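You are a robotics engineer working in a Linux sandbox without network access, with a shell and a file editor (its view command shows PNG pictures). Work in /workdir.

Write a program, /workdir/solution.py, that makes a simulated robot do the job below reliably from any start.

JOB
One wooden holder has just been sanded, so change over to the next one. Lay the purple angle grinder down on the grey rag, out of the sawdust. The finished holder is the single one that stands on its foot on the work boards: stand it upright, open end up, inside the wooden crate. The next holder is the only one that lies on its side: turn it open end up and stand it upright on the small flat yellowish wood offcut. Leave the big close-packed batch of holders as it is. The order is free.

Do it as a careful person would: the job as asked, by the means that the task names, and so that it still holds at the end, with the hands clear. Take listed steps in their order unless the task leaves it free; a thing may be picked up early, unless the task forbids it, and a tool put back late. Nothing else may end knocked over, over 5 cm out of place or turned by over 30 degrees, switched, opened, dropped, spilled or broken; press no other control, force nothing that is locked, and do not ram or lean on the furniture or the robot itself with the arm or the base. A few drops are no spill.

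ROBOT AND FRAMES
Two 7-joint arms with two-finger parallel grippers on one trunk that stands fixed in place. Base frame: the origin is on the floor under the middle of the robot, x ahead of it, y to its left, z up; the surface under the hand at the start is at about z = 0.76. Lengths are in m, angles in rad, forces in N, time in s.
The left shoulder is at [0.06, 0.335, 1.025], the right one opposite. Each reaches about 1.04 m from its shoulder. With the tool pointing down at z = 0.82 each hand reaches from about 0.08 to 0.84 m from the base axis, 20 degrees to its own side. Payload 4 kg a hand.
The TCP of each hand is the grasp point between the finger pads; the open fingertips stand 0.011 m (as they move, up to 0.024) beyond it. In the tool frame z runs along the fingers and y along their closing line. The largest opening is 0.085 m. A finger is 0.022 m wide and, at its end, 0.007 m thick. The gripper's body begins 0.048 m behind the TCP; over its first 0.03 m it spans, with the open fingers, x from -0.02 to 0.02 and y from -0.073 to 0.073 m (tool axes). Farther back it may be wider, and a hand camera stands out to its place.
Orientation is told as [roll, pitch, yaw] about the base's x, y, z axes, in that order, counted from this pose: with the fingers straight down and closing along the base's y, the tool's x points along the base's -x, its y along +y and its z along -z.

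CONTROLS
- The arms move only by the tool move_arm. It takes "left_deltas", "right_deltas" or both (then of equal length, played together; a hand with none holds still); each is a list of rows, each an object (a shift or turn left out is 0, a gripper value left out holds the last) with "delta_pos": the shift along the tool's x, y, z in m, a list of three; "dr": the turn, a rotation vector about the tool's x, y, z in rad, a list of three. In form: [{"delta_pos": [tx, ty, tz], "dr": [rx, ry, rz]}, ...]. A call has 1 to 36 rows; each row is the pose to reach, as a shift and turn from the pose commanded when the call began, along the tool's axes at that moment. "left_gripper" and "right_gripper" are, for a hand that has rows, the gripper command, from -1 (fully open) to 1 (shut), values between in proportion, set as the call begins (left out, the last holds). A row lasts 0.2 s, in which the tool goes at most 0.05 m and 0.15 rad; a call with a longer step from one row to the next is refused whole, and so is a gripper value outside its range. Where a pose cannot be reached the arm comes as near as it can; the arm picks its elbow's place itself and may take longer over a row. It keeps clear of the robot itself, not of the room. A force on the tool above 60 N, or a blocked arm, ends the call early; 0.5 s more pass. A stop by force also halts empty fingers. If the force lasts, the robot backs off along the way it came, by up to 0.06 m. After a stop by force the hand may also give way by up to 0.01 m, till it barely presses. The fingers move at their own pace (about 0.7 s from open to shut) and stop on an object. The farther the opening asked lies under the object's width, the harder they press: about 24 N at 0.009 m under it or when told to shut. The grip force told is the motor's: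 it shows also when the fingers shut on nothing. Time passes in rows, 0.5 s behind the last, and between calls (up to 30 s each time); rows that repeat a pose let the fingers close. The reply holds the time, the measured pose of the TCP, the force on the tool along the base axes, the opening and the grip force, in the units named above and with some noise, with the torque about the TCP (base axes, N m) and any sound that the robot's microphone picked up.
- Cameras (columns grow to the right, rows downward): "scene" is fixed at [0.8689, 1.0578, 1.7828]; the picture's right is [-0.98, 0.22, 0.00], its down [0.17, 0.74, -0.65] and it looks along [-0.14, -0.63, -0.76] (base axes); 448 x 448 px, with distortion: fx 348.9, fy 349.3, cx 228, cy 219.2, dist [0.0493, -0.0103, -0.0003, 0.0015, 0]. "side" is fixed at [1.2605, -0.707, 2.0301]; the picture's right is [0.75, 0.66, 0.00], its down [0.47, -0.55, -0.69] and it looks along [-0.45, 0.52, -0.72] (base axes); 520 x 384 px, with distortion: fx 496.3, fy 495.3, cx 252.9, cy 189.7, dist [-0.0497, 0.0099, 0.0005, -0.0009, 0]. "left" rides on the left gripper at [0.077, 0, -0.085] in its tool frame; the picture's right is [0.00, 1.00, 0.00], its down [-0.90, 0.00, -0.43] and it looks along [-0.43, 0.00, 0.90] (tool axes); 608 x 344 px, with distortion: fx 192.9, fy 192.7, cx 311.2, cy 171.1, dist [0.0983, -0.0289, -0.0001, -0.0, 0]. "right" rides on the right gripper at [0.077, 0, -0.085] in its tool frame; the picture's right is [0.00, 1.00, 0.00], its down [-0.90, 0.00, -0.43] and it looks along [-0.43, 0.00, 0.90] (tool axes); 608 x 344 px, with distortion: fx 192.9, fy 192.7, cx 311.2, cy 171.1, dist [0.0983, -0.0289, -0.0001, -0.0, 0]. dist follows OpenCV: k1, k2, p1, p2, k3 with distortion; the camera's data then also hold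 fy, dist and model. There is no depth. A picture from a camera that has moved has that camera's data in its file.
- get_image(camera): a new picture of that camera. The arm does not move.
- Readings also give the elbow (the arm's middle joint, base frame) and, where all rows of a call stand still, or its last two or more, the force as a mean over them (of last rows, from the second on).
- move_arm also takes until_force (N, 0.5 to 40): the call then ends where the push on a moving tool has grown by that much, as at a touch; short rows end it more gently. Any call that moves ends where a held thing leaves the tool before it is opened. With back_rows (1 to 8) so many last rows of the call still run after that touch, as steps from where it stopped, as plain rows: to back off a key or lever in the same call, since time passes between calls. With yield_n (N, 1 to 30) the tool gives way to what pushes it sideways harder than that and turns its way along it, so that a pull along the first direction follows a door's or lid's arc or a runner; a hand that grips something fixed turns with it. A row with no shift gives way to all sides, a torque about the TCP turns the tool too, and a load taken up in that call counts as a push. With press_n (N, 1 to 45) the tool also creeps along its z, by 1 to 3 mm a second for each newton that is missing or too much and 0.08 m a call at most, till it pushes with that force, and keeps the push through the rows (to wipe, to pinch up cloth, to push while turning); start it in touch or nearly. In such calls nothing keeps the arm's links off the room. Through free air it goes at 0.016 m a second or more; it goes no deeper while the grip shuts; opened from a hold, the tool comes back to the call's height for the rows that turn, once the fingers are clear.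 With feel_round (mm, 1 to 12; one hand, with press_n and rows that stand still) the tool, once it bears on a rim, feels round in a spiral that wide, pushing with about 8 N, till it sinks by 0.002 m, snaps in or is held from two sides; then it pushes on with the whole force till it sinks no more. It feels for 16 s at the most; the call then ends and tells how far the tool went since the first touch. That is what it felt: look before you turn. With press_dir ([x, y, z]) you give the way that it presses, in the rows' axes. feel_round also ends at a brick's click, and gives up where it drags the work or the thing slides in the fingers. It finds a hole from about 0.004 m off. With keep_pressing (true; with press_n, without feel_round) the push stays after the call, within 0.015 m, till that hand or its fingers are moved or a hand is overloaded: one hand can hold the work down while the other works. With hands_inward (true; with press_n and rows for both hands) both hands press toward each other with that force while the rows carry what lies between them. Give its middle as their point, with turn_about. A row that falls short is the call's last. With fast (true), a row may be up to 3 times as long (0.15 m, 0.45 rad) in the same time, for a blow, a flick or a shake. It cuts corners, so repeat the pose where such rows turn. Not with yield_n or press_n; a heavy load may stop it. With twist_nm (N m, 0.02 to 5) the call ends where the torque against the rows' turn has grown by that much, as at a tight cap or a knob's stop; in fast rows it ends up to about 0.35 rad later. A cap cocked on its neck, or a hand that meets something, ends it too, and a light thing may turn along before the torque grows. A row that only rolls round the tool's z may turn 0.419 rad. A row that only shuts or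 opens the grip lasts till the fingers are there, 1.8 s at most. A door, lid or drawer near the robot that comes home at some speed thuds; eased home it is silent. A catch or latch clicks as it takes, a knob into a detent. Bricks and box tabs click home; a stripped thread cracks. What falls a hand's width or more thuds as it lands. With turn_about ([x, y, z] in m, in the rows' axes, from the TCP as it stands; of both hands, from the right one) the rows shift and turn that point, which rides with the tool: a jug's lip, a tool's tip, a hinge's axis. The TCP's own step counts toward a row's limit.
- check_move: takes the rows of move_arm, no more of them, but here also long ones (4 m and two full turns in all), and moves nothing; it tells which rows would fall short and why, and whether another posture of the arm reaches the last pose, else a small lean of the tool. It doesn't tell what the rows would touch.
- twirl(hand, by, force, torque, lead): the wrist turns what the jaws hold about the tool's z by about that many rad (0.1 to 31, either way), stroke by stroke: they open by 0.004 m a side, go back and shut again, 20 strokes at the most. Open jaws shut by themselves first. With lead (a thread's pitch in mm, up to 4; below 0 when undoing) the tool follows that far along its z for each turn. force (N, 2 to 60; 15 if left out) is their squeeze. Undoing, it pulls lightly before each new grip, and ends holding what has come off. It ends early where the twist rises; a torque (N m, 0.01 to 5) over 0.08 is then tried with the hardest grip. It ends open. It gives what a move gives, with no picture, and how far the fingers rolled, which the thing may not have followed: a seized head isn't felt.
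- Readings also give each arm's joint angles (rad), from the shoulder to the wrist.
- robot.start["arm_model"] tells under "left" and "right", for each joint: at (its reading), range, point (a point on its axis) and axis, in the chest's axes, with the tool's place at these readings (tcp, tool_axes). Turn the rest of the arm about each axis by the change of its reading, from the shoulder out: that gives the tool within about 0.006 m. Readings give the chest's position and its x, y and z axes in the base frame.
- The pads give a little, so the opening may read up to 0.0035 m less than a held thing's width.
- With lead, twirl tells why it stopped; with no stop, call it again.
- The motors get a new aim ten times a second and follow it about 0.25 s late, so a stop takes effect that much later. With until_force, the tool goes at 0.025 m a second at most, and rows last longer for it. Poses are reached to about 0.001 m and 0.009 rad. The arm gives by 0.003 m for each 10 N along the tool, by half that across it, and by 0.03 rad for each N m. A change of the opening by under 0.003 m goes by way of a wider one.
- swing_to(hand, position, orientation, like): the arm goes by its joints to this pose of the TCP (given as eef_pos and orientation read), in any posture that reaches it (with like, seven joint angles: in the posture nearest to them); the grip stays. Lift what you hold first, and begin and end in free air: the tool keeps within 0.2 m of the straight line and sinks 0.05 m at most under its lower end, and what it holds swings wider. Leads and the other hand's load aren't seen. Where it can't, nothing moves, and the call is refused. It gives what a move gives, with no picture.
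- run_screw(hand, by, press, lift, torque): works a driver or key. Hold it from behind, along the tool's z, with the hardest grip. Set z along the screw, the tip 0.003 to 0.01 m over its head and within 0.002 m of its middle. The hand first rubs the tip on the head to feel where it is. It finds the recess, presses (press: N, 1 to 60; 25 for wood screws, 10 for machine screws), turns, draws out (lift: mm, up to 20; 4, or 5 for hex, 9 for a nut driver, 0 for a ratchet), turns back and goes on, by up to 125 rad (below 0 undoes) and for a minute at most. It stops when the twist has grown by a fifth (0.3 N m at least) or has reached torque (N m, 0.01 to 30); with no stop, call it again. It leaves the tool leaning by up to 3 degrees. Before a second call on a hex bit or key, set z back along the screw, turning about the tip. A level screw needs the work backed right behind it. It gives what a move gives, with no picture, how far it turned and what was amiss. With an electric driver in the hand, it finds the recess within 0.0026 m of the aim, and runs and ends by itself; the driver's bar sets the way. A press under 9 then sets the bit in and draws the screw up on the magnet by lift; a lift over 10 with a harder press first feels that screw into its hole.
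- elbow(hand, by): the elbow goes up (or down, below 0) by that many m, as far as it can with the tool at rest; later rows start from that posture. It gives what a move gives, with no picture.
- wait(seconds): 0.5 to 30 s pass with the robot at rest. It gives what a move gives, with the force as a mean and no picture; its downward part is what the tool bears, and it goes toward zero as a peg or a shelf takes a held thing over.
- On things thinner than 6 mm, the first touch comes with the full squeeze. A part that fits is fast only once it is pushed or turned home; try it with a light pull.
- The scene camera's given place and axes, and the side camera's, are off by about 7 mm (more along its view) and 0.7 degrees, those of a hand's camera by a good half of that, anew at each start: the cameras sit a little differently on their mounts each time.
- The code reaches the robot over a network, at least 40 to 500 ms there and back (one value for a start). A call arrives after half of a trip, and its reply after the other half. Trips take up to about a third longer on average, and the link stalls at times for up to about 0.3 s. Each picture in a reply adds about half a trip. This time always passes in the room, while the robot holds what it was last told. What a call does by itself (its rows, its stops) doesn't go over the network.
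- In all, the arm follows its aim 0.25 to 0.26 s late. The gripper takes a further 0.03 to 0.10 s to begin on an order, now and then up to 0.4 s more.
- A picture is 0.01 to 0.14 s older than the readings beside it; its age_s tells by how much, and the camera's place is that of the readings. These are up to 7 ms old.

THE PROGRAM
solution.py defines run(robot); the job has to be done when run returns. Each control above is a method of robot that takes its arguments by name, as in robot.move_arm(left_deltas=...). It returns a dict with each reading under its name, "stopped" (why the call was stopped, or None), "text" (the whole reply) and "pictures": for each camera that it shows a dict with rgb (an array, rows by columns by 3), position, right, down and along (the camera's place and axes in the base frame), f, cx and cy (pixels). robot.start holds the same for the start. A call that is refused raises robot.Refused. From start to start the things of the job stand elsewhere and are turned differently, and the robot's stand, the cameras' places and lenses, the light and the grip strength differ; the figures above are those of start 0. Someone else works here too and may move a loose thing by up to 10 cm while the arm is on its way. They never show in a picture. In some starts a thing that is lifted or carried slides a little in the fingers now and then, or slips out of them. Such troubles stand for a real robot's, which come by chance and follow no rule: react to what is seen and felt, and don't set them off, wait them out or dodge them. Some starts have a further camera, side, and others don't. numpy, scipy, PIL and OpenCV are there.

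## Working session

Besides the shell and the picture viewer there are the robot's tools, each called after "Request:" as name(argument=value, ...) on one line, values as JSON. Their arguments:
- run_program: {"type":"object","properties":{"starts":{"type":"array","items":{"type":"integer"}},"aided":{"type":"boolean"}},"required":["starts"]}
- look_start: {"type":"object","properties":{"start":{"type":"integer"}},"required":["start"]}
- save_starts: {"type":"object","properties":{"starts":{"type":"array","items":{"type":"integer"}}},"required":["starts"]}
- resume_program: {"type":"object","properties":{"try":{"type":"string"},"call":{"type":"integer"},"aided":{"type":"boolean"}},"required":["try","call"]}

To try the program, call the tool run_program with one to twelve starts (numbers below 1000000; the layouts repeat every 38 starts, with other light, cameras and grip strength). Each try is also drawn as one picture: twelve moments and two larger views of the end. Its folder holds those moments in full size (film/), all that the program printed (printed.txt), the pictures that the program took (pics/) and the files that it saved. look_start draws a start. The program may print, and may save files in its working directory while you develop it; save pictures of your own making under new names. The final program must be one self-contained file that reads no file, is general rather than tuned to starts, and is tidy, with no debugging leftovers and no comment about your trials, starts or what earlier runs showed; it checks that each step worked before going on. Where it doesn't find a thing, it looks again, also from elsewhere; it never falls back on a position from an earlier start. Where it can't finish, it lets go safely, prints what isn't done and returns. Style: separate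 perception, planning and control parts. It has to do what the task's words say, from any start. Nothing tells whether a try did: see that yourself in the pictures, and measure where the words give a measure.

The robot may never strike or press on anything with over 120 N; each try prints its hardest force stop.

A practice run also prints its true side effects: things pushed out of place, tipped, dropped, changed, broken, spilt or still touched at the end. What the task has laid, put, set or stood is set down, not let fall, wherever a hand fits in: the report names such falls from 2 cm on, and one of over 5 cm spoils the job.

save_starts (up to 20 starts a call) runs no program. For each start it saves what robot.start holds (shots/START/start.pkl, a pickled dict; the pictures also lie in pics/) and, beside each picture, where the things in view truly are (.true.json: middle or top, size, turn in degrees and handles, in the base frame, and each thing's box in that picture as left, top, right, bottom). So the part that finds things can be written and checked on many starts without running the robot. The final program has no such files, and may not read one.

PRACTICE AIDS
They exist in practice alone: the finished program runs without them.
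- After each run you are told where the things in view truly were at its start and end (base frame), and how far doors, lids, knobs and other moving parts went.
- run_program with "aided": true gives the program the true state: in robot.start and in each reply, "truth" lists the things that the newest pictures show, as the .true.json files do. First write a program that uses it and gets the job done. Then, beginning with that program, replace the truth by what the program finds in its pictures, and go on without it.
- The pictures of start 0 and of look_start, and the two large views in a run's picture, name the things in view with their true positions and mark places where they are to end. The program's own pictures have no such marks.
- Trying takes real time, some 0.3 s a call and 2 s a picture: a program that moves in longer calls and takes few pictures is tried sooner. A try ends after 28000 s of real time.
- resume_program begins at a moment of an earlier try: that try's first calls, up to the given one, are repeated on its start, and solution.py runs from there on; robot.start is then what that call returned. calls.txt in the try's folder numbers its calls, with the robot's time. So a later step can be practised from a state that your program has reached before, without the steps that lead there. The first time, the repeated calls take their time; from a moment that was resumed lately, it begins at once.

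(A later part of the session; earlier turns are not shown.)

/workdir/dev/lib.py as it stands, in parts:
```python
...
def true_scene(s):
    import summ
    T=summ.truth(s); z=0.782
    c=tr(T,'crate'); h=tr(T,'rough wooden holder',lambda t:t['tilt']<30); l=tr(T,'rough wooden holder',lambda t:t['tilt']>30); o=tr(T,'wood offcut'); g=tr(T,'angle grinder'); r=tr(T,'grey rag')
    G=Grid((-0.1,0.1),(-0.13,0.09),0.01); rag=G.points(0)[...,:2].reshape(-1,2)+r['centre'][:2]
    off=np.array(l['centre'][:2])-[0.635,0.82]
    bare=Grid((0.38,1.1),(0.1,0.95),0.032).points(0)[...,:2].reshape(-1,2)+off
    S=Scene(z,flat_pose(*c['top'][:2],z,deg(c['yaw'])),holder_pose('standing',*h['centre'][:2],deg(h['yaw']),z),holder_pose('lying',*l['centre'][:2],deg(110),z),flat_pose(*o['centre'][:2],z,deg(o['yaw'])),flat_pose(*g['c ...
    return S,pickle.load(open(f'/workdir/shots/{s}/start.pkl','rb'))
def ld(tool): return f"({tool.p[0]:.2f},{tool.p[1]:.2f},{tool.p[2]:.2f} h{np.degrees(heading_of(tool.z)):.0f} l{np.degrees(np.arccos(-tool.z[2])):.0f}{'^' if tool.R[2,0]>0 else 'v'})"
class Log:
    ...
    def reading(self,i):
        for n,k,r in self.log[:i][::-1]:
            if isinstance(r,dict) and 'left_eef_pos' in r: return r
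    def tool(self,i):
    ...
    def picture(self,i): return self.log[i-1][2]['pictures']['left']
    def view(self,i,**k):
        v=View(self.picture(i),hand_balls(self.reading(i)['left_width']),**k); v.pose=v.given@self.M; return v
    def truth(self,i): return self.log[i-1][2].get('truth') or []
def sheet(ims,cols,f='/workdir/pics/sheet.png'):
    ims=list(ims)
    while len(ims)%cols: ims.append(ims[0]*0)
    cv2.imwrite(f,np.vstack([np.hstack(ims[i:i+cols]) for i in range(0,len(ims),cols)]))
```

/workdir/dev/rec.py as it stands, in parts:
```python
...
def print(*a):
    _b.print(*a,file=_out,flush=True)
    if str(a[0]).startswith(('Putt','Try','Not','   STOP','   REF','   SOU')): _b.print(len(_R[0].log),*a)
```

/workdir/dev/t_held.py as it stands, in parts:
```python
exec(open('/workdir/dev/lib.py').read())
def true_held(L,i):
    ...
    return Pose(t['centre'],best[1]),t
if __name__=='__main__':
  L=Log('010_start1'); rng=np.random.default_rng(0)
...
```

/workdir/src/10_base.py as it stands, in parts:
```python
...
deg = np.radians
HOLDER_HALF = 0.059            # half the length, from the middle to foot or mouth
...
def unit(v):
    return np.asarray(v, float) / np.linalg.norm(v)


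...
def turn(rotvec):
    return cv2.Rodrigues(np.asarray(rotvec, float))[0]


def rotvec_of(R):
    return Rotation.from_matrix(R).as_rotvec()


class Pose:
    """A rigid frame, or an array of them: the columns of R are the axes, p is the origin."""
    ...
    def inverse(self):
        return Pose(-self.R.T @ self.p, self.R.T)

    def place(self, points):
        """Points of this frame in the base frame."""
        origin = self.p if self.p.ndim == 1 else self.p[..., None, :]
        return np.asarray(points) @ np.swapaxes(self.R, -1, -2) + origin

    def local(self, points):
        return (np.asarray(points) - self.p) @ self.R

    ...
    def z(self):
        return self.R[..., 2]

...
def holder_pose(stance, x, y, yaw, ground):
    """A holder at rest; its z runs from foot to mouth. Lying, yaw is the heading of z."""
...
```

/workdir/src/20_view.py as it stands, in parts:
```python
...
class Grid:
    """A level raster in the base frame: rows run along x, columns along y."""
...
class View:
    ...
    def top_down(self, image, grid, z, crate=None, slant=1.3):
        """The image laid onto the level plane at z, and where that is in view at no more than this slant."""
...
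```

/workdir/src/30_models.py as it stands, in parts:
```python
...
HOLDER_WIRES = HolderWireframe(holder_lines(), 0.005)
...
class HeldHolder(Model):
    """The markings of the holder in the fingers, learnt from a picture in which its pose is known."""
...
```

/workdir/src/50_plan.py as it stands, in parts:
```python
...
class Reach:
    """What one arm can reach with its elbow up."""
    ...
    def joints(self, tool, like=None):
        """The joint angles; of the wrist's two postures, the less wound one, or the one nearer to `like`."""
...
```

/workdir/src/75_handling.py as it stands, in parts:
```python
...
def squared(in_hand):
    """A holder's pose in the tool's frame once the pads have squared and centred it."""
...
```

View /workdir/runs/011_start0/film.png

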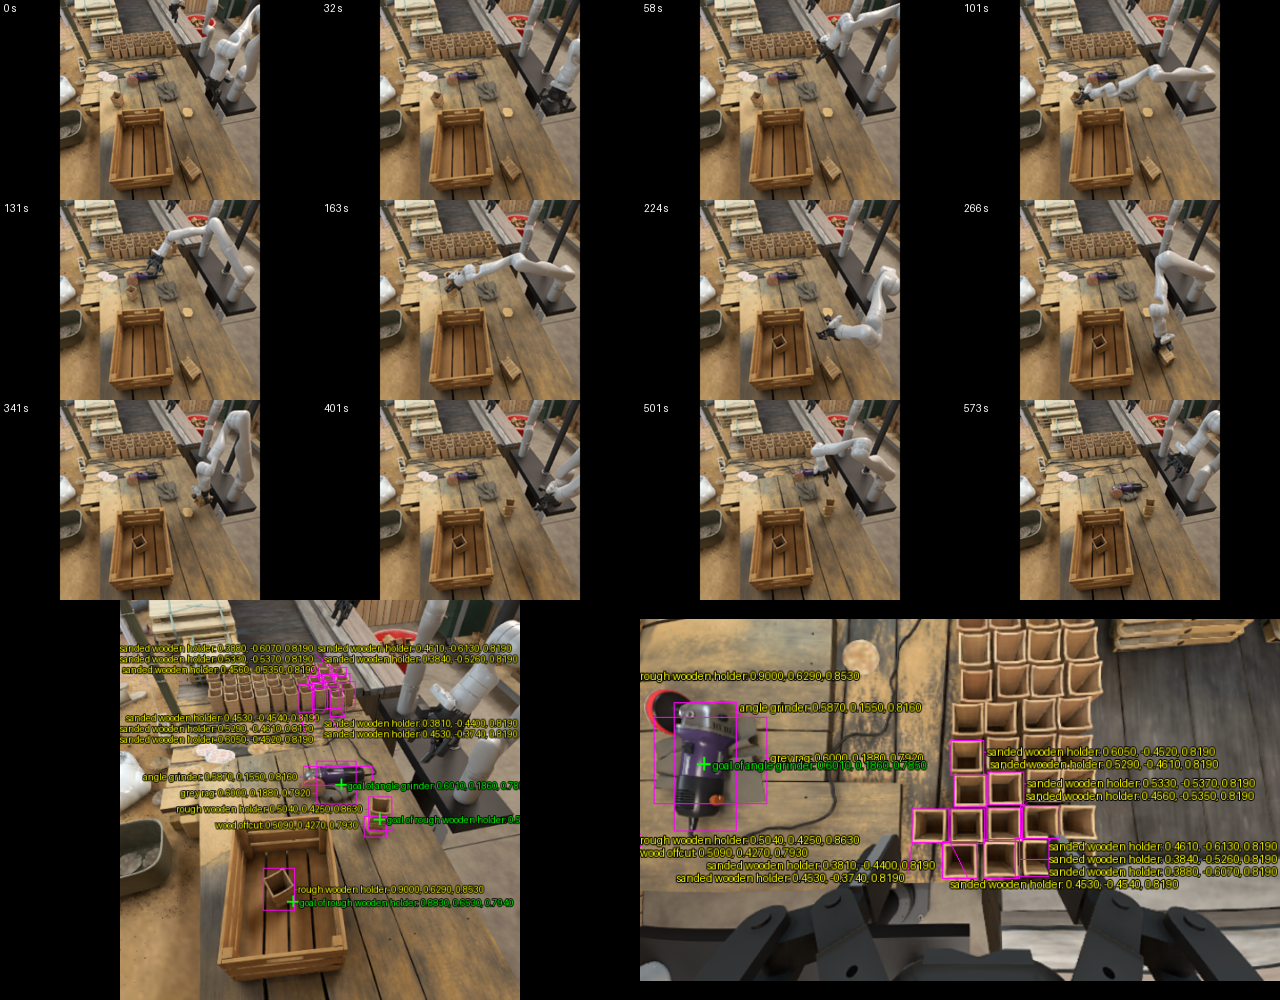

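```bash
cd /workdir && ls runs/011_start2/pics | tr '\n' ' ' | head -c 1500; echo; python3 - <<'E'
exec(open('/workdir/dev/lib.py').read())
L=Log('011_start2'); print(L.pics)
ims=[]
for i in (39,41,90,92,146,148,154,155,169,174,179,184):
    im=np.ascontiguousarray(L.picture(i)['rgb'][...,::-1])[:,104:520].copy()
    cv2.putText(im,f"{i} w{L.reading(i)['left_width']}",(5,15),0,0.5,(0,255,0),1); ims.append(cv2.resize(im,None,fx=.8,fy=.8,interpolation=cv2.INTER_AREA))
sheet(ims,4)
for i in list(range(66,73))+list(range(122,128)):
    n,k,r=L.log[i-1]
    if isinstance(r,dict) and 'left_width' in r: print(i,n,r['time_s'],r['left_eef_pos'],r['left_width'],r['left_grip_force'],r['left_force'])
print(L.log[70][2]['text'])
E
```

```text
000_left.json 000_left.png 000_right.json 000_right.png 000_scene.json 000_scene.png 000_side.json 000_side.png 009_left.json 009_left.png 013_left.json 013_left.png 017_left.json 017_left.png 022_left.json 022_left.png 025_left.json 025_left.png 029_left.json 029_left.png 033_left.json 033_left.png 037_left.json 037_left.png 043_left.json 043_left.png 048_left.json 048_left.png 050_left.json 050_left.png 056_left.json 056_left.png 065_left.json 065_left.png 069_left.json 069_left.png 074_left.json 074_left.png 078_left.json 078_left.png 083_left.json 083_left.png 085_left.json 085_left.png 095_left.json 095_left.png 098_left.json 098_left.png 101_left.json 101_left.png 105_left.json 105_left.png 110_left.json 110_left.png 112_left.json 112_left.png 122_left.json 122_left.png 130_left.json 130_left.png 134_left.json 134_left.png 139_left.json 139_left.png 143_left.json 143_left.png 147_left.json 147_left.png 150_left.json 150_left.png 157_left.json 157_left.png 161_left.json 161_left.png 165_left.json 165_left.png 169_left.json 169_left.png 173_left.json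 173_left.png 175_left.json 175_left.png 182_left.json 182_left.png 183_left.json 183_left.png 188_left.json 188_left.png 192_left.json 192_left.png 197_left.json 197_left.png 198_left.json 198_left.png 204_left.json 204_left.png 210_left.json 210_left.png 215_left.json 215_left.png 224_left.json 224_left.png 227_left.json 227_left.png 230_left.json 230_left.png 234_left.json 234_left.png 238_left.json 238_left.png 240_left.js
[7, 10, 14, 18, 21, 24, 28, 31, 35, 39, 41, 46, 53, 56, 60, 63, 67, 69, 77, 80, 83, 86, 90, 92, 101, 108, 112, 116, 119, 123, 125, 132, 135, 139, 142, 146, 148, 154, 155, 159, 163, 168, 169, 174, 179, 184, 192, 195, 198, 201, 205, 207, 210, 211, 214, 221, 224, 227, 230, 236, 240, 244, 260, 263, 269, 273, 278, 281, 285, 310, 313, 319]
66 move_arm 146.3 [0.5857, 0.6922, 0.818] 0.0688 23.4 [0.4, -0.8, 1.5]
68 move_arm 148.1 [0.5851, 0.6926, 0.8473] 0.0685 23.5 [0.8, 0.4, -1.2]
71 move_arm 153.4 [0.5843, 0.6999, 0.9669] 0.0001 18.1 [-0.5, 0.1, -1.2]
72 move_arm 155.8 [0.5844, 0.6999, 0.9668] 0.0848 0.1 [0.6, 0.2, -0.4]
122 move_arm 253.2 [0.456, 0.5635, 0.8169] 0.07 23.4 [-1.1, -0.3, 0.7]
124 move_arm 254.9 [0.4558, 0.5638, 0.8476] 0.0696 23.4 [0.1, 0.0, -0.9]
127 move_arm 259.7 [0.4555, 0.563, 0.9274] 0.0 18.4 [-0.3, 0.3, -0.7]
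time_s: 153.4
left_eef_pos: [0.5843, 0.6999, 0.9669]
left_orientation: [0.004, -0.119, -1.557]
left_force: [-0.5, 0.1, -1.2]
left_ft_torque: [0.0, -0.01, -0.01]
left_width: 0.0001
left_grip_force: 18.1
left_joint angles: [-0.517, 0.995, 0.592, 0.569, -0.574, 1.738, -0.773]
left_elbow: [0.3673, 0.5114, 1.252]
right_eef_pos: [0.4499, -0.4598, 1.2001]
right_orientation: [0.003, 0.524, -3.134]
right_force: [-0.5, -0.3, 0.1]
right_ft_torque: [0.0, -0.02, 0.01]
right_width: 0.0853
right_grip_force: 0.1
right_joint angles: [-0.485, -0.108, 0.021, 1.6, -0.26, 1.194, 0.552]
right_elbow: [0.0213, -0.314, 1.4442]
left joints allow a turn about the tool's z of: [4.014, -2.269]
chest position: [0.0, 0.0002, 1.0249]
chest axes: [[1.0, 0.0, 0.0], [0.0, 1.0, 0.0], [0.0, 0.0, 1.0]]
stopped in row 8 (left hand): the held thing left the tool; the commanded pose is now the measured one
```

View /workdir/pics/sheet.png

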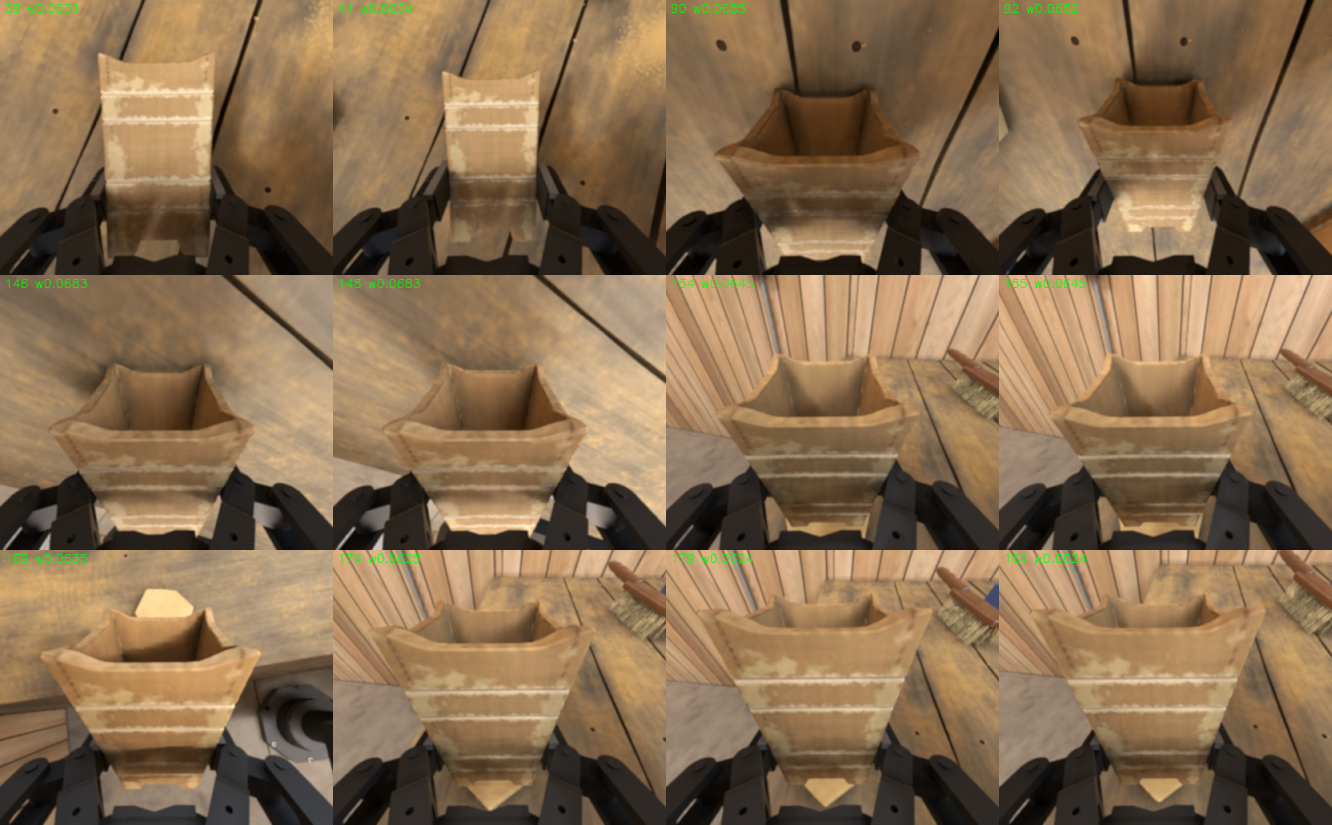

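```bash
cd /workdir && python3 - <<'E'
exec(open('/workdir/dev/lib.py').read())
L=Log('011_start2')
for i in (39,41,46,67,69,90,92,101,146,148,154,169,174,179,184,205,207,210):
    tool=L.tool(i); T=[t for t in L.truth(i) if t['name'].startswith('rough')]; t=min(T,key=lambda t:np.linalg.norm(t['centre']-tool.p))
    print(i,ld(tool),(tool.local(t['centre'])*1000).round(0),t['tilt'],t['yaw'],L.reading(i)['left_width'],L.reading(i)['time_s'])
for i in list(range(146,187)):
    n,k,r=L.log[i-1]
    if isinstance(r,dict) and 'left_width' in r: print(i,n,r['time_s'],ld(L.tool(i)),r['left_width'],r['left_force'])
for i in list(range(246,262))+list(range(287,306)):
    n,k,r=L.log[i-1]
    if isinstance(r,dict) and 'left_width' in r: print(i,n,r['time_s'],r['left_eef_pos'],r['left_width'],r['left_force'],r['left_ft_torque'])
E
```

```text
39 (0.64,0.80,0.83 h110 l33^) [14.  0. 22.] 87 -160.0 0.0631 93.2
41 (0.64,0.80,0.86 h110 l33^) [ 3. -0. 36.] 87 -160.0 0.0634 94.9
46 (0.58,0.67,0.87 h90 l36^) [ 5. -0. 39.] 87 180.0 0.0631 102.5
67 (0.59,0.69,0.82 h-89 l7v) [-2.  0.  4.] 87 -180.0 0.0688 146.3
69 (0.59,0.69,0.85 h-88 l7v) [-1. -0.  4.] 87 -180.0 0.0685 148.1
90 (0.58,0.74,0.82 h-91 l7v) [-3. -0.  5.] 87 179.0 0.0685 189.2
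92 (0.58,0.74,0.85 h-91 l7v) [ 2. -0. 25.] 87 179.0 0.0652 191.5
101 (0.46,0.56,0.87 h-148 l8v) [ 2.  0. 26.] 88 119.0 0.0652 204.7
146 (0.45,0.56,0.82 h-149 l7v) [-2. -0.  5.] 87 120.0 0.0683 294.9
148 (0.45,0.56,0.85 h-148 l7v) [-2. -0.  5.] 87 121.0 0.0683 296.6
154 (0.40,0.77,0.90 h105 l80^) [3. 0. 9.] 1 -165.0 0.0645 310.3
169 (0.24,0.80,0.94 h-8 l30^) [15.  0. 10.] 48 82.0 0.0635 331.8
174 (0.40,0.76,0.87 h98 l66^) [20.  1. 11.] 14 -172.0 0.0625 346.2
179 (0.40,0.76,0.90 h97 l65^) [24.  0. 11.] 16 -173.0 0.0624 353.6
184 (0.40,0.76,0.88 h98 l63^) [24. -0. 10.] 19 -172.0 0.0624 360.1
205 (0.40,0.76,0.90 h89 l0^) [-0.  0. 32.] 0 -172.0 0.0692 397.5
207 (0.40,0.76,0.93 h75 l0^) [-0.  0. 33.] 0 -172.0 0.0692 399.2
210 (0.41,0.70,0.98 h-45 l0^) [ 0.  0. 33.] 0 -135.0 0.0692 404.0
147 move_arm 296.6 (0.45,0.56,0.85 h-148 l7v) 0.0683 [0.0, -0.4, -0.6]
150 move_arm 300.9 (0.45,0.56,0.93 h-148 l7v) 0.0678 [-0.8, -0.3, -0.8]
151 move_arm 305.0 (0.69,0.66,0.88 h34 l47^) 0.0678 [0.2, -0.4, -0.8]
152 move_arm 309.2 (0.40,0.77,0.93 h105 l80^) 0.0645 [0.5, 0.2, -1.2]
153 move_arm 310.3 (0.40,0.77,0.90 h105 l80^) 0.0645 [-0.2, -0.1, -1.7]
157 move_arm 316.2 (0.41,0.61,0.94 h92 l30^) 0.0639 [0.6, 0.4, -0.5]
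158 move_arm 317.3 (0.41,0.61,0.93 h92 l30^) 0.0639 [-0.4, -0.9, -1.4]
161 move_arm 320.1 (0.53,0.63,0.89 h132 l45^) 0.0639 [0.5, -0.8, -0.9]
162 move_arm 321.3 (0.53,0.63,0.89 h132 l45^) 0.0639 [0.2, 0.6, -0.9]
165 move_arm 323.1 (0.56,0.60,0.93 h132 l45^) 0.0639 [0.3, 0.1, -1.2]
166 move_arm 327.5 (0.39,0.70,0.89 h-150 l18v) 0.0639 [-1.1, -0.7, -1.5]
167 move_arm 331.8 (0.24,0.80,0.94 h-8 l30^) 0.0635 [0.5, -0.6, 0.0]
171 move_arm 340.1 (0.44,0.86,0.89 h53 l40^) 0.0635 [-0.5, 0.7, -1.1]
172 move_arm 344.4 (0.40,0.76,0.93 h98 l66^) 0.0625 [-0.8, 0.5, -0.6]
173 move_arm 346.2 (0.40,0.76,0.87 h98 l66^) 0.0625 [-0.2, -0.6, -0.6]
176 move_arm 350.5 (0.41,0.71,0.95 h98 l66^) 0.0624 [1.7, -0.4, -0.9]
177 move_arm 351.6 (0.41,0.70,0.95 h98 l66^) 0.0624 [-0.9, 0.6, -0.8]
178 move_arm 353.6 (0.40,0.76,0.90 h97 l65^) 0.0624 [0.1, 0.1, -1.1]
181 move_arm 357.2 (0.41,0.70,0.92 h97 l65^) 0.0624 [-0.1, -0.3, -1.3]
182 move_arm 358.4 (0.41,0.71,0.92 h98 l63^) 0.0624 [-0.3, 0.0, -0.4]
183 move_arm 360.1 (0.40,0.76,0.88 h98 l63^) 0.0624 [0.6, 1.0, -0.7]
185 move_arm 362.9 (0.40,0.76,0.87 h98 l63^) 0.0624 [0.5, 0.3, -0.8]
186 move_arm 365.9 (0.40,0.76,0.85 h98 l63^) 0.0624 [-0.2, -0.3, 1.1]
246 move_arm 472.4 [0.7311, -0.0358, 0.8142] 0.0851 [0.1, 0.0, 0.0] [0.0, 0.02, -0.02]
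247 move_arm 474.3 [0.7308, -0.0363, 0.8147] 0.0636 [0.0, -3.1, 0.5] [0.02, -0.07, -0.04]
248 move_arm 478.1 [0.6111, -0.0348, 0.8149] 0.0636 [1.0, 0.4, -2.5] [0.14, 0.05, 0.01]
249 move_arm 482.0 [0.4904, -0.0373, 0.8192] 0.0632 [0.1, 0.9, -7.7] [0.28, 0.03, 0.33]
250 move_arm 483.4 [0.4909, -0.037, 0.8186] 0.0632 [-0.5, 0.7, -5.9] [0.18, -0.13, 0.21]
251 move_arm 484.8 [0.4907, -0.0373, 0.817] 0.064 [-1.6, 2.4, -4.8] [0.02, -0.12, 0.21]
252 move_arm 486.1 [0.4904, -0.0369, 0.8156] 0.0632 [-2.0, 1.4, -4.1] [-0.04, -0.04, 0.26]
253 move_arm 487.5 [0.491, -0.0378, 0.815] 0.0632 [-1.3, 2.1, -0.3] [-0.01, 0.12, 0.18]
254 move_arm 488.8 [0.491, -0.0378, 0.815] 0.0632 [-2.0, 2.5, 4.4] [0.02, 0.06, 0.21]
255 move_arm 491.9 [0.4908, -0.0378, 0.8151] 0.085 [-0.8, -0.2, 0.7] [-0.01, 0.01, -0.02]
256 move_arm 494.4 [0.4687, -0.0349, 0.8956] 0.0854 [-0.9, -0.7, 0.3] [-0.02, 0.01, 0.02]
258 move_arm 496.5 [0.4709, -0.0407, 1.0349] 0.0854 [-0.3, -0.2, 0.2] [0.01, -0.01, 0.04]
259 move_arm 497.6 [0.4743, -0.0408, 1.0329] 0.0851 [-0.2, -0.1, 0.9] [0.0, -0.01, 0.01]
287 move_arm 539.2 [0.552, -0.0433, 0.8232] 0.0847 [0.5, -0.3, 0.6] [-0.02, 0.05, -0.02]
288 move_arm 541.1 [0.5521, -0.0429, 0.8242] 0.0646 [0.9, -0.9, -0.3] [-0.07, -0.01, 0.04]
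289 move_arm 544.7 [0.5528, -0.0424, 0.8987] 0.0633 [0.1, -0.3, -15.0] [0.0, -0.01, 0.05]
290 move_arm 548.6 [0.6129, 0.1491, 0.8937] 0.0633 [0.0, -1.0, -12.9] [0.05, 0.34, 0.21]
291 move_arm 551.1 [0.613, 0.1488, 0.872] 0.0633 [0.7, -1.6, -13.5] [0.1, 0.2, 0.09]
292 move_arm 552.4 [0.6139, 0.1492, 0.8685] 0.0633 [0.3, -1.8, -13.4] [0.1, 0.32, 0.13]
293 move_arm 553.8 [0.6128, 0.1489, 0.8652] 0.0633 [0.8, -1.4, -13.6] [0.13, 0.3, 0.06]
294 move_arm 555.1 [0.6133, 0.1495, 0.8611] 0.0633 [0.2, -1.5, -12.4] [0.1, 0.3, 0.14]
295 move_arm 556.5 [0.6132, 0.1492, 0.8573] 0.0633 [2.1, -1.5, -13.2] [0.15, 0.31, 0.08]
296 move_arm 558.6 [0.6142, 0.1502, 0.8533] 0.0633 [0.4, -1.5, -13.2] [0.08, 0.33, 0.2]
297 move_arm 560.0 [0.614, 0.1498, 0.85] 0.0633 [1.4, -1.7, -11.8] [0.14, 0.22, 0.14]
298 move_arm 561.3 [0.6139, 0.1496, 0.8456] 0.0633 [-0.2, -0.3, -13.0] [0.08, 0.24, 0.13]
299 move_arm 562.7 [0.6141, 0.1492, 0.8421] 0.0633 [0.8, -0.5, -13.1] [0.1, 0.26, 0.1]
300 move_arm 564.0 [0.6143, 0.1502, 0.8377] 0.0633 [0.0, -1.0, -12.1] [0.05, 0.22, 0.14]
301 move_arm 565.4 [0.614, 0.1498, 0.8345] 0.0633 [0.3, -0.6, -11.1] [0.1, 0.27, 0.12]
302 move_arm 566.7 [0.6146, 0.149, 0.8337] 0.0633 [-1.6, -1.5, -7.8] [0.21, 0.03, 0.0]
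303 move_arm 568.1 [0.6144, 0.149, 0.8334] 0.0633 [1.5, -1.5, -2.8] [0.17, -0.1, 0.03]
304 move_arm 569.4 [0.6141, 0.1493, 0.8331] 0.0633 [-1.7, -2.1, 2.6] [0.3, -0.27, 0.02]
305 move_arm 573.0 [0.6127, 0.1492, 0.8316] 0.0851 [-0.4, -0.3, -0.2] [0.03, -0.01, -0.03]
```

```bash
cd /workdir && cat > dev/t_held4.py <<'E'
exec(open('/workdir/dev/lib.py').read())
def truth_at(L,i):
    tool=L.tool(i); T=[t for t in L.truth(i) if t['name'].startswith('rough')]; return min(T,key=lambda t:np.linalg.norm(t['centre']-tool.p))
def first_pose(L,i):
    t=truth_at(L,i); tool=L.tool(i); c=t['centre']
    P=holder_pose('standing',c[0],c[1],deg(t['yaw']),c[2]-HOLDER_HALF) if t['tilt']<30 else holder_pose('lying',c[0],c[1],deg(t['yaw']-90),c[2]-0.032)
    return squared(tool.inverse()@P)
class Both(Model):
    def __init__(s,H,wt,ww): s.H,s.wt,s.ww=H,wt,ww
    def score(s,views,poses,crate=None):
        r=0
        if s.wt: r=r+s.wt*s.H.score(views,poses)
        if s.ww: r=r+s.ww*(HOLDER_WIRES.score(views,poses)+HOLDER_WIRES.score([views[0].coarse],poses))/2
        return r
    find=HeldHolder.find
SEQ=[('011_start2',(39,41,46)),('011_start2',(90,92,101)),('011_start2',(146,148,154,169,174,179,184)),('011_start0',(36,38,41)),('011_start0',(61,63,68,72)),('011_start0',(126,128,133,145,153))]
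if __name__=='__main__':
  for run,seq in SEQ:
    L=Log(run); V={i:L.view(i) for i in seq}
    for name,wt,ww,upd in (('T0',1,0,0),('W',0,1,0),('T0+W',1,1,0),('T0+2W',1,2,0),('T+2W',1,2,1)):
        ih=first_pose(L,seq[0]); H=HeldHolder(V[seq[0]],L.tool(seq[0])@ih); out=[]
        for i in seq[1:]:
            tool=L.tool(i); t=truth_at(L,i); r=Both(H,wt,ww).find(V[i],tool,ih); ih=tool.inverse()@r.pose
            if upd: H=HeldHolder(V[i],r.pose)
            out.append(f"{r.score:.2f} {np.linalg.norm(r.pose.p-t['centre'])*1000:2.0f}mm {np.degrees(np.arccos(r.pose.z[2]))-t['tilt']:+3.0f}")
        print(f'{seq[0]:4d} {name:6s}',' | '.join(out),flush=True)
E
python3 dev/t_held4.py
```

```text
  39 T0     0.77  1mm  +3 | 0.82  1mm  +1
  39 W      0.44  2mm  +3 | 0.48  1mm  +3
  39 T0+W   1.05  0mm  +3 | 1.18  0mm  +2
  39 T0+2W  1.45  1mm  +4 | 1.63  1mm  +2
  39 T+2W   1.45  1mm  +4 | 1.83  1mm  +3
  90 T0     0.45 12mm -11 | 0.44 16mm -11
  90 W      0.45  1mm  +1 | 0.47  1mm  +0
  90 T0+W   0.83  1mm  +1 | 0.77  1mm  +0
  90 T0+2W  1.28  1mm  +1 | 1.23  1mm  +0
  90 T+2W   1.28  1mm  +1 | 1.74  1mm  +0
 146 T0     0.99  1mm  +0 | 0.64  4mm  +3 | 0.51 26mm -14 | 0.39  3mm  -1 | 0.41  2mm  -1 | 0.41  3mm  -1
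 146 W      0.43  1mm  -0 | 0.43  0mm  +0 | 0.46  0mm  +1 | 0.42  1mm  +0 | 0.40  1mm  +1 | 0.39  1mm  +0
 146 T0+W   1.40  1mm  -0 | 0.92  1mm  -0 | 0.68 25mm -14 | 0.74  2mm  +0 | 0.71  1mm  +0 | 0.70  1mm  +0
 146 T0+2W  1.82  1mm  -0 | 1.34  0mm  -0 | 1.12  1mm  +1 | 1.14  1mm  +0 | 1.10  1mm  +0 | 1.08  1mm  +0
 146 T+2W   1.82  1mm  -0 | 1.38  0mm  -0 | 1.36  1mm  +1 | 1.18  1mm  +0 | 1.61  1mm  +0 | 1.76  1mm  +0
  36 T0     0.97  1mm  +0 | 0.86  1mm  +1
  36 W      0.47  3mm  +3 | 0.46  1mm  +0
  36 T0+W   1.45  1mm  +1 | 1.29  1mm  +0
  36 T0+2W  1.94  1mm  +1 | 1.74  1mm  +0
  36 T+2W   1.94  1mm  +1 | 1.74  1mm  +0
  61 T0     0.98  1mm  +0 | 0.68  2mm  +1 | 0.69  3mm  +0
  61 W      0.38 29mm +16 | 0.41 29mm +16 | 0.39 32mm +14
  61 T0+W   1.28  1mm  +1 | 1.05  1mm  +1 | 1.03  0mm  -1
  61 T0+2W  1.59  0mm  +1 | 1.46  1mm  +1 | 1.40  2mm  -1
  61 T+2W   1.59  0mm  +1 | 1.46  1mm  +1 | 1.62  1mm  -0
 126 T0     0.93  1mm  -1 | 0.59  1mm  -1 | 0.57  2mm  -1 | 0.57  2mm  +1
 126 W      0.42  1mm  +0 | 0.50  1mm  -1 | 0.39  3mm  -0 | 0.51  1mm  +0
 126 T0+W   1.27  1mm  -0 | 0.84  1mm  -0 | 0.74  2mm  +1 | 0.80  1mm  +0
 126 T0+2W  1.67  1mm  +0 | 1.28  1mm  -1 | 1.07  2mm  -0 | 1.27  0mm  +0
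 126 T+2W   1.67  1mm  +0 | 1.46  1mm  -1 | 1.44  1mm  -1 | 1.69  0mm  +1
```

```bash
cd /workdir && python3 - <<'E'
exec(open('/workdir/dev/lib.py').read())
L=Log('011_start2'); R=Reach(L.start,'left')
for i in list(range(57,72))+list(range(84,104))+list(range(113,122))+list(range(148,154)):
    n,k,r=L.log[i-1]
    if isinstance(r,dict) and 'left_width' in r: print(i,n,ld(L.tool(i)),np.round(r['left_joint angles'],2),R.joints(L.tool(i),np.array(r['left_joint angles'])).round(2))
    elif n=='swing_to': print(i,n,np.round(k['position'],2),np.round(k['orientation'],2),np.round(k['like'],2),r)
    elif n=='check_move' and 'short' in r['text']: print(i,r['text'][:400])
E
```

```text
58 move_arm (0.48,0.61,0.90 h174 l13v) [-0.23  0.76  0.54  1.32 -0.22  1.31  0.1 ] [-0.5   0.72  0.    1.31  0.13  1.29 -0.18]
59 move_arm (0.60,0.48,0.93 h94 l45^) [ 0.66  1.03  1.15  1.4  -0.13  1.06 -1.42] [ 0.12  0.78  0.    1.36  0.81  1.3  -2.12]
62 move_arm (0.59,0.70,0.90 h-90 l7v) [-0.5   1.03  0.59  0.7  -0.58  1.6  -0.7 ] [-0.66  1.    0.    0.69 -0.1   1.52 -0.9 ]
64 move_arm (0.59,0.70,0.89 h-89 l7v) [-0.48  1.04  0.58  0.76 -0.58  1.54 -0.71] [-0.65  1.    0.    0.75 -0.1   1.46 -0.92]
65 move_arm (0.59,0.69,0.82 h-89 l7v) [-0.44  1.09  0.59  0.89 -0.62  1.38 -0.66] [-0.64  1.05  0.    0.88 -0.11  1.29 -0.91]
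66 move_arm (0.59,0.69,0.82 h-89 l7v) [-0.44  1.09  0.59  0.89 -0.62  1.39 -0.66] [-0.64  1.05  0.    0.88 -0.1   1.29 -0.91]
68 move_arm (0.59,0.69,0.85 h-88 l7v) [-0.45  1.06  0.6   0.86 -0.61  1.44 -0.68] [-0.64  1.02  0.    0.85 -0.1   1.35 -0.92]
71 move_arm (0.58,0.70,0.97 h-87 l7v) [-0.52  1.    0.59  0.57 -0.57  1.74 -0.77] [-0.65  0.97  0.    0.57 -0.1   1.67 -0.94]
85 move_arm (0.58,0.75,0.90 h-92 l7v) [ 2.22 -1.22  2.12  0.46  0.83  1.73 -1.03] [-0.72  1.12  0.    0.45 -0.09  1.66 -0.84]
87 move_arm (0.58,0.75,0.89 h-91 l7v) [ 2.2  -1.22  2.12  0.53  0.83  1.68 -1.06] [-0.71  1.11  0.    0.52 -0.09  1.59 -0.84]
88 move_arm (0.58,0.74,0.82 h-91 l7v) [ 2.14 -1.28  2.12  0.71  0.85  1.51 -1.15] [-0.71  1.13  0.    0.7  -0.09  1.39 -0.84]
89 move_arm (0.58,0.74,0.82 h-91 l7v) [ 2.14 -1.27  2.12  0.71  0.85  1.52 -1.15] [-0.7   1.13  0.    0.7  -0.09  1.4  -0.84]
91 move_arm (0.58,0.74,0.85 h-91 l7v) [ 2.16 -1.25  2.11  0.66  0.84  1.58 -1.13] [-0.7   1.11  0.    0.65 -0.1   1.46 -0.84]
93 left hand would fall short: row 15 (row 15: joint 3, 7 at its end (1 is at the shoulder); short by 0.041 m and 0.0 rad; another posture of the arm reaches the last pose)
94 move_arm (0.46,0.64,1.18 h-91 l7v) [ 2.08 -0.69  2.12  0.65  0.51  2.05 -1.16] [-0.7   0.58  0.    0.64 -0.1   2.01 -0.9 ]
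95 swing_to [0.31 0.67 1.18] [ 0.    1.38 -1.31] [-0.14  0.21  0.    2.05  1.34  1.55 -2.26] it found no way there; nothing moved
96 swing_to [0.45 0.46 1.2 ] [0.   0.52 3.14] [-0.48 -0.11 -0.    1.6  -0.25  1.19  0.52] it found no way there; nothing moved
97 swing_to [0.31 0.67 1.18] [ 0.    1.38 -1.31] [-0.14  0.21  0.    2.05  1.34  1.55 -2.26] it found no way there; nothing moved
99 move_arm (0.45,0.57,0.87 h-151 l8v) [ 1.96 -0.93  2.    1.6   0.81  1.32 -0.64] [-0.52  0.63  0.    1.58  0.    1.07 -0.  ]
100 move_arm (0.46,0.56,0.87 h-148 l8v) [ 1.96 -0.93  2.    1.6   0.8   1.33 -0.64] [-0.52  0.64  0.    1.57 -0.    1.08  0.  ]
102 move_arm (0.46,0.56,0.86 h-151 l8v) [ 1.96 -0.94  2.01  1.61  0.82  1.3  -0.66] [-0.52  0.65  0.    1.59  0.    1.04 -0.01]
103 move_arm (0.46,0.56,0.84 h-151 l8v) [ 1.97 -0.97  2.03  1.63  0.85  1.26 -0.68] [-0.52  0.68  0.    1.61  0.    0.99 -0.01]
114 move_arm (0.41,0.54,0.89 h-150 l31v) [ 2.04 -1.16  1.87  1.34  0.76  1.83 -0.67] [-0.52  0.8   0.    1.32 -0.    1.57  0.  ]
115 move_arm (0.32,0.72,0.93 h-50 l45^) [ 1.28 -1.6   1.12  1.33  0.92  1.79  1.18] [-1.34  0.8   0.    1.32 -0.59  1.56  2.39]
118 move_arm (0.47,0.57,0.91 h-151 l7v) [ 1.92 -1.04  1.72  1.54  0.95  1.54 -0.74] [-0.52  0.59  0.    1.51  0.    1.15  0.02]
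120 move_arm (0.46,0.57,0.89 h-150 l7v) [ 1.92 -1.07  1.75  1.56  0.97  1.51 -0.76] [-0.52  0.62  0.    1.53  0.    1.11  0.  ]
121 move_arm (0.46,0.56,0.82 h-151 l7v) [ 1.92 -1.15  1.82  1.66  1.07  1.39 -0.82] [-0.52  0.71  0.    1.64  0.    0.92  0.01]
150 move_arm (0.45,0.56,0.93 h-148 l7v) [ 1.89 -1.01  1.68  1.54  0.92  1.58 -0.78] [-0.53  0.55  0.    1.52 -0.    1.2  -0.01]
151 move_arm (0.69,0.66,0.88 h34 l47^) [ 2.05 -1.11  1.98  1.72  2.07  0.89 -2.08] [-0.42  0.75  0.    1.69  2.3   0.18 -2.96]
152 move_arm (0.40,0.77,0.93 h105 l80^) [ 2.33 -1.07  2.49  1.87  1.89  1.88 -2.72] [-0.33  0.93  0.    1.85  1.57  1.39 -2.78]
153 move_arm (0.40,0.77,0.90 h105 l80^) [ 2.33 -1.12  2.5   1.87  1.91  1.88 -2.75] [-0.33  0.98  0.    1.85  1.58  1.38 -2.82]
```

```bash
cd /workdir && python3 - <<'E'
exec(open('/workdir/dev/lib.py').read())
L=Log('011_start2'); R=Reach(L.start,'left')
for i in list(range(71,86)):
    n,k,r=L.log[i-1]
    if isinstance(r,dict) and 'left_width' in r: print(i,n,ld(L.tool(i)),np.round(r['left_joint angles'],2),R.joints(L.tool(i),np.array(r['left_joint angles'])).round(2))
for run in ('011_start2','011_start0'):
    L=Log(run); print(' '.join(f"{i}:{r['left_joint angles'][2]:.1f}/{r['left_joint angles'][1]:.1f}" for i,(n,k,r) in enumerate(L.log,1) if isinstance(r,dict) and 'left_width' in r and L.log[min(i,len(L.log)-1)][0]=='get_image'))
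print([ (i,n,L.reading(i)['time_s']-L.reading(i-1)['time_s']) for i,(n,k,r) in enumerate(L.log,1) if n=='swing_to'])
print({k:np.round(v,3).tolist() for k,v in L.start['arm_model']['left'].items() if k in('axis','at')})
E
```

```text
71 move_arm (0.58,0.70,0.97 h-87 l7v) [-0.52  1.    0.59  0.57 -0.57  1.74 -0.77] [-0.65  0.97  0.    0.57 -0.1   1.67 -0.94]
72 move_arm (0.58,0.70,0.97 h-87 l7v) [-0.52  1.    0.59  0.57 -0.57  1.74 -0.77] [-0.65  0.97  0.    0.57 -0.1   1.67 -0.94]
74 move_arm (0.58,0.69,1.05 h-87 l7v) [-0.6   1.01  0.56  0.22 -0.6   2.01 -0.9 ] [-0.65  1.    0.    0.23 -0.1   1.97 -0.97]
75 move_arm (0.54,0.67,1.18 h36 l15^) [-0.39  0.52  0.52  0.79 -0.3   1.61  0.16] [-0.6   0.51  0.    0.78  0.    1.59 -0.  ]
76 move_arm (0.54,0.67,1.18 h34 l15^) [-0.41  0.54  0.52  0.76 -0.31  1.64  0.16] [-0.61  0.52  0.    0.75 -0.    1.61  0.  ]
79 move_arm (0.60,0.49,1.08 h94 l45^) [ 0.55  0.77  0.99  1.14  0.15  1.36 -1.44] [ 0.1   0.65  0.    1.1   0.77  1.57 -1.83]
82 move_arm (0.41,0.58,1.08 h35 l45^) [ 0.89 -0.52  0.99  2.21  1.18  0.77 -1.13] [-0.6  -0.16 -0.    2.18  0.02  0.33 -0.03]
85 move_arm (0.58,0.75,0.90 h-92 l7v) [ 2.22 -1.22  2.12  0.46  0.83  1.73 -1.03] [-0.72  1.12  0.    0.45 -0.09  1.66 -0.84]
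6:0.2/0.1 9:0.4/0.1 13:0.2/0.6 17:0.1/0.5 20:0.6/0.5 23:-0.0/0.6 27:0.5/0.6 30:0.0/0.2 34:0.8/1.2 38:0.8/1.3 40:0.8/1.3 45:0.8/0.9 52:0.7/0.5 55:0.0/0.7 59:1.2/1.0 62:0.6/1.0 66:0.6/1.1 68:0.6/1.1 76:0.5/0.5 79:1.0/0.8 82:1.0/-0.5 85:2.1/-1.2 89:2.1/-1.3 91:2.1/-1.2 100:2.0/-0.9 107:1.8/-0.5 111:2.5/-0.9 115:1.1/-1.6 118:1.7/-1.0 122:1.8/-1.2 124:1.8/-1.1 131:1.0/-0.5 134:1.2/0.6 138:0.9/-1.2 141:1.7/-1.0 145:1.8/-1.2 147:1.8/-1.1 153:2.5/-1.1 158:1.8/-0.7 162:2.3/-1.1 167:1.2/-1.4 173:2.2/-1.1 178:2.3/-1.0 183:2.3/-1.0 191:1.8/-0.6 194:1.6/-0.8 197:0.9/-1.6 200:1.5/-1.1 204:1.5/-1.2 206:1.5/-1.2 209:1.5/-1.0 213:1.6/-1.1 220:1.5/-0.8 223:2.2/-0.8 226:1.0/-0.8 229:1.9/-0.3 235:0.0/0.7 239:-1.2/1.1 243:-0.1/1.0 259:0.0/0.5 262:0.3/0.7 268:-0.8/0.9 272:-0.7/0.6 277:0.5/0.8 280:0.6/0.5 284:-0.1/0.7 309:-0.4/0.3 312:-0.8/0.8 318:0.2/0.7
6:0.2/0.1 9:0.3/0.1 12:0.2/0.6 15:0.1/0.5 18:0.6/0.5 21:-0.0/0.6 24:0.5/0.6 27:0.0/0.2 31:-0.3/1.1 35:-0.0/1.3 37:-0.0/1.3 40:-0.3/1.1 47:-0.2/0.6 50:1.1/1.0 53:0.7/0.9 56:0.1/1.0 60:0.1/1.2 62:0.1/1.2 67:0.6/0.8 71:0.5/1.2 78:0.5/0.9 81:0.3/0.8 84:-0.0/1.1 90:1.0/1.2 94:1.0/1.3 96:1.0/1.3 101:1.0/1.0 108:1.0/0.7 112:1.3/1.1 117:0.1/0.8 121:0.7/1.0 125:0.7/1.1 127:0.7/1.0 132:1.4/1.6 136:1.4/0.8 140:0.4/0.4 143:0.3/0.7 152:1.5/1.8 159:1.9/0.5 162:2.6/-0.3 168:0.0/0.5 171:-0.2/0.5 174:-1.6/1.2 178:-0.3/0.7 181:-0.7/1.1 193:-0.6/0.4 196:-1.6/1.4 199:-1.6/1.2 202:-1.5/1.0 205:-1.7/1.3 209:-0.4/0.7 212:-0.8/0.8 226:-1.0/0.5 229:-0.4/0.7 235:-1.5/1.3
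[(3, 'swing_to', 10.399999999999999), (4, 'swing_to', 10.000000000000002), (166, 'swing_to', 11.5)]
{'at': [0.002, 0.229, 0.558, 1.554, -0.122, 1.394, -2.576], 'axis': [[0.0, 0.0, -1.0], [0.002, 1.0, 0.0], [0.227, -0.0, 0.974], [-0.514, 0.85, 0.12], [0.831, 0.528, -0.176], [-0.536, 0.844, -0.0], [0.0, -0.0, -1.0]]}
```

```bash
cd /workdir && cat > dev/t_ik.py <<'E'
exec(open('/workdir/dev/lib.py').read())
def fk(model,q):
    P=np.array(model['point']); A=np.array(model['axis']); d=q-np.array(model['at'])
    T=Pose(); pts=[];axs=[]
    for p,a,x in zip(P,A,d):
        pts.append(T.place(p)); axs.append(T.R@a); R=turn(unit(a)*x); T=T@Pose(p-R@p,R)
    tool=T@Pose(model['tcp'],np.array(model['tool_axes']).T)
    J=np.vstack([np.cross(axs,tool.p-np.array(pts)).T,np.array(axs).T])
    return tool,J,np.array(pts)
def moves(runs):
    out=[]
    for run in runs:
        L=Log(run)
        for i,(n,k,r) in enumerate(L.log,1):
            if n=='move_arm' and i>4 and 'left_deltas' in k and isinstance(r,dict) and not r['stopped']:
                q0=np.array(L.reading(i-1)['left_joint angles']); q1=np.array(r['left_joint angles'])
                if np.abs(q1-q0).max()>0.25: out.append((L.start['arm_model']['left'],q0,q1,k['left_deltas'],i))
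    return out
def sim(model,q,rows,W=np.ones(7),bias=None):
    t0=fk(model,q)[0]; q=q.copy()
    for row in rows:
        g=t0@Pose(row['delta_pos'],turn(row['dr']))
        for it in range(3):
            t,J,_=fk(model,q); e=np.r_[g.p-t.p,rotvec_of(g.R@t.R.T)]
            Ji=(J/W).T@np.linalg.inv((J/W)@J.T+1e-5*np.eye(6))
            dq=Ji@e*(0.5 if it==0 else 1)
            if bias is not None and it==0: dq+=(np.eye(7)-Ji@J)@bias(q)
            q+=dq
    return q
if __name__=='__main__':
    M=moves(['011_start0','011_start2']); print(len(M))
    E=[]
    for m,q0,q1,rows,i in M:
        q=sim(m,q0,rows); J=fk(m,q1)[1]; n=np.linalg.svd(J)[2][-1]; n*=np.sign(n[2]); E.append((q1-q)@n)
        if abs(E[-1])>0.15: print(i,len(rows),q0.round(1),q1.round(1),q.round(1))
    print(np.percentile(np.abs(E),[25,50,75,90,100]))
E
python3 dev/t_ik.py | tail -40
```

```text
138
162 20 [ 1.5  0.5  1.9  1.8 -0.3  1.3 -0.5] [ 1.7 -0.3  2.6  1.7 -0.4  1.3  1.9] [ 1.8 -0.3  2.7  1.7 -0.4  1.3  1.9]
174 24 [ 0.7  0.5 -0.2  1.4  0.6  1.3 -1.8] [-1.1  1.2 -1.6  1.5  0.5  1.1  1.1] [-1.   1.1 -1.4  1.5  0.3  1.1  1.2]
229 11 [-0.2  0.5 -1.   1.5  0.6  1.2 -0.9] [ 0.9  0.7 -0.4  1.6  1.   1.5 -2.4] [ 0.8  0.7 -0.5  1.6  1.   1.5 -2.4]
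94 18 [ 2.2 -1.2  2.1  0.7  0.8  1.6 -1.1] [ 2.1 -0.7  2.1  0.7  0.5  2.1 -1.2] [ 2.1 -0.7  2.   0.6  0.6  2.1 -1.2]
137 23 [ 1.2  0.6  1.2  1.7  0.2  1.3 -1.7] [ 1.2 -1.3  0.8  1.6  0.9  1.8  0.5] [ 1.4 -1.4  0.6  1.6  1.   2.   0.3]
152 18 [ 2.  -1.1  2.   1.7  2.1  0.9 -2.1] [ 2.3 -1.1  2.5  1.9  1.9  1.9 -2.7] [ 2.3 -1.1  2.4  1.9  2.   2.  -2.7]
172 19 [ 1.4 -1.3  1.6  1.8  1.9  1.1 -1. ] [ 2.1 -1.1  2.1  2.   2.   1.9 -2.5] [ 2.  -1.3  1.8  2.   2.1  2.2 -2.4]
176 8 [ 2.1 -1.1  2.2  2.   2.   1.8 -2.7] [ 2.3 -0.9  2.2  2.   1.7  1.8 -2.6] [ 2.2 -1.   2.1  2.   1.8  1.9 -2.6]
275 15 [-0.6  0.6 -0.7  1.4 -0.2  1.1  1.4] [ 0.6  0.3  0.2  1.8  0.2  0.6 -0.5] [ 0.5  0.3 -0.   1.8  0.4  0.6 -0.6]
[0.00715517 0.01730676 0.02979144 0.07431922 0.46243849]
```

```bash
cd /workdir && python3 - <<'E'
exec(open('/workdir/dev/lib.py').read())
ims=[]
for run,ids in (('011_start0',None),('011_start2',None)):
    L=Log(run); print(L.pics[-14:])
    p=L.pics
    G=Grid((0.40,0.80),(-0.02,0.38),0.00125)
    for i in (p[-7],p[-3],p[-1]):
        v=L.view(i); im,valid=v.top_down(v.rgb,G,0.787,slant=3); im=np.ascontiguousarray(im[::-1,::-1,::-1]).astype(np.uint8)
        def px(x,y): return (int(len(G.ys)-1-(y-G.ys[0])/G.step),int(len(G.xs)-1-(x-G.xs[0])/G.step))
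        cv2.drawMarker(im,px(0.6,0.189),(0,255,0),0,12); cv2.drawMarker(im,px(0.605,0.159),(0,0,255),0,12)
        cv2.putText(im,str(i),(5,15),0,0.5,(0,255,0),1); ims.append(im)
    print([t for t in L.truth(p[-7]) if 'rag' in t['name'] or 'grinder' in t['name']][:2])
sheet(ims,3)
E
ls runs/011_start0/film
```

```text
[172, 175, 179, 182, 194, 197, 200, 203, 206, 210, 213, 227, 230, 236]
[{'name': 'angle grinder', 'centre': [0.524, -0.039, 0.816], 'size': [0.291, 0.072, 0.077], 'yaw': -6.0, 'tilt': 97, 'foot_top_z': [0.767, 0.865]}, {'name': 'grey rag', 'centre': [0.6, 0.189, 0.795], 'corners': [[0.725, 0.086, 0.783], [0.636, 0.28, 0.808], [0.539, 0.269, 0.812], [0.511, 0.043, 0.784]], 'top_z': 0.827}]
[230, 236, 240, 244, 260, 263, 269, 273, 278, 281, 285, 310, 313, 319]
[{'name': 'angle grinder', 'centre': [0.525, -0.039, 0.816], 'size': [0.291, 0.072, 0.077], 'yaw': -5.0, 'tilt': 97, 'foot_top_z': [0.767, 0.865]}, {'name': 'grey rag', 'centre': [0.6, 0.189, 0.795], 'corners': [[0.725, 0.086, 0.783], [0.636, 0.28, 0.808], [0.539, 0.269, 0.812], [0.511, 0.043, 0.784]], 'top_z': 0.827}]
00_0s.png
01_32s.png
02_58s.png
03_101s.png
04_131s.png
05_163s.png
06_224s.png
07_266s.png
08_341s.png
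09_401s.png
10_501s.png
11_573s.png
```

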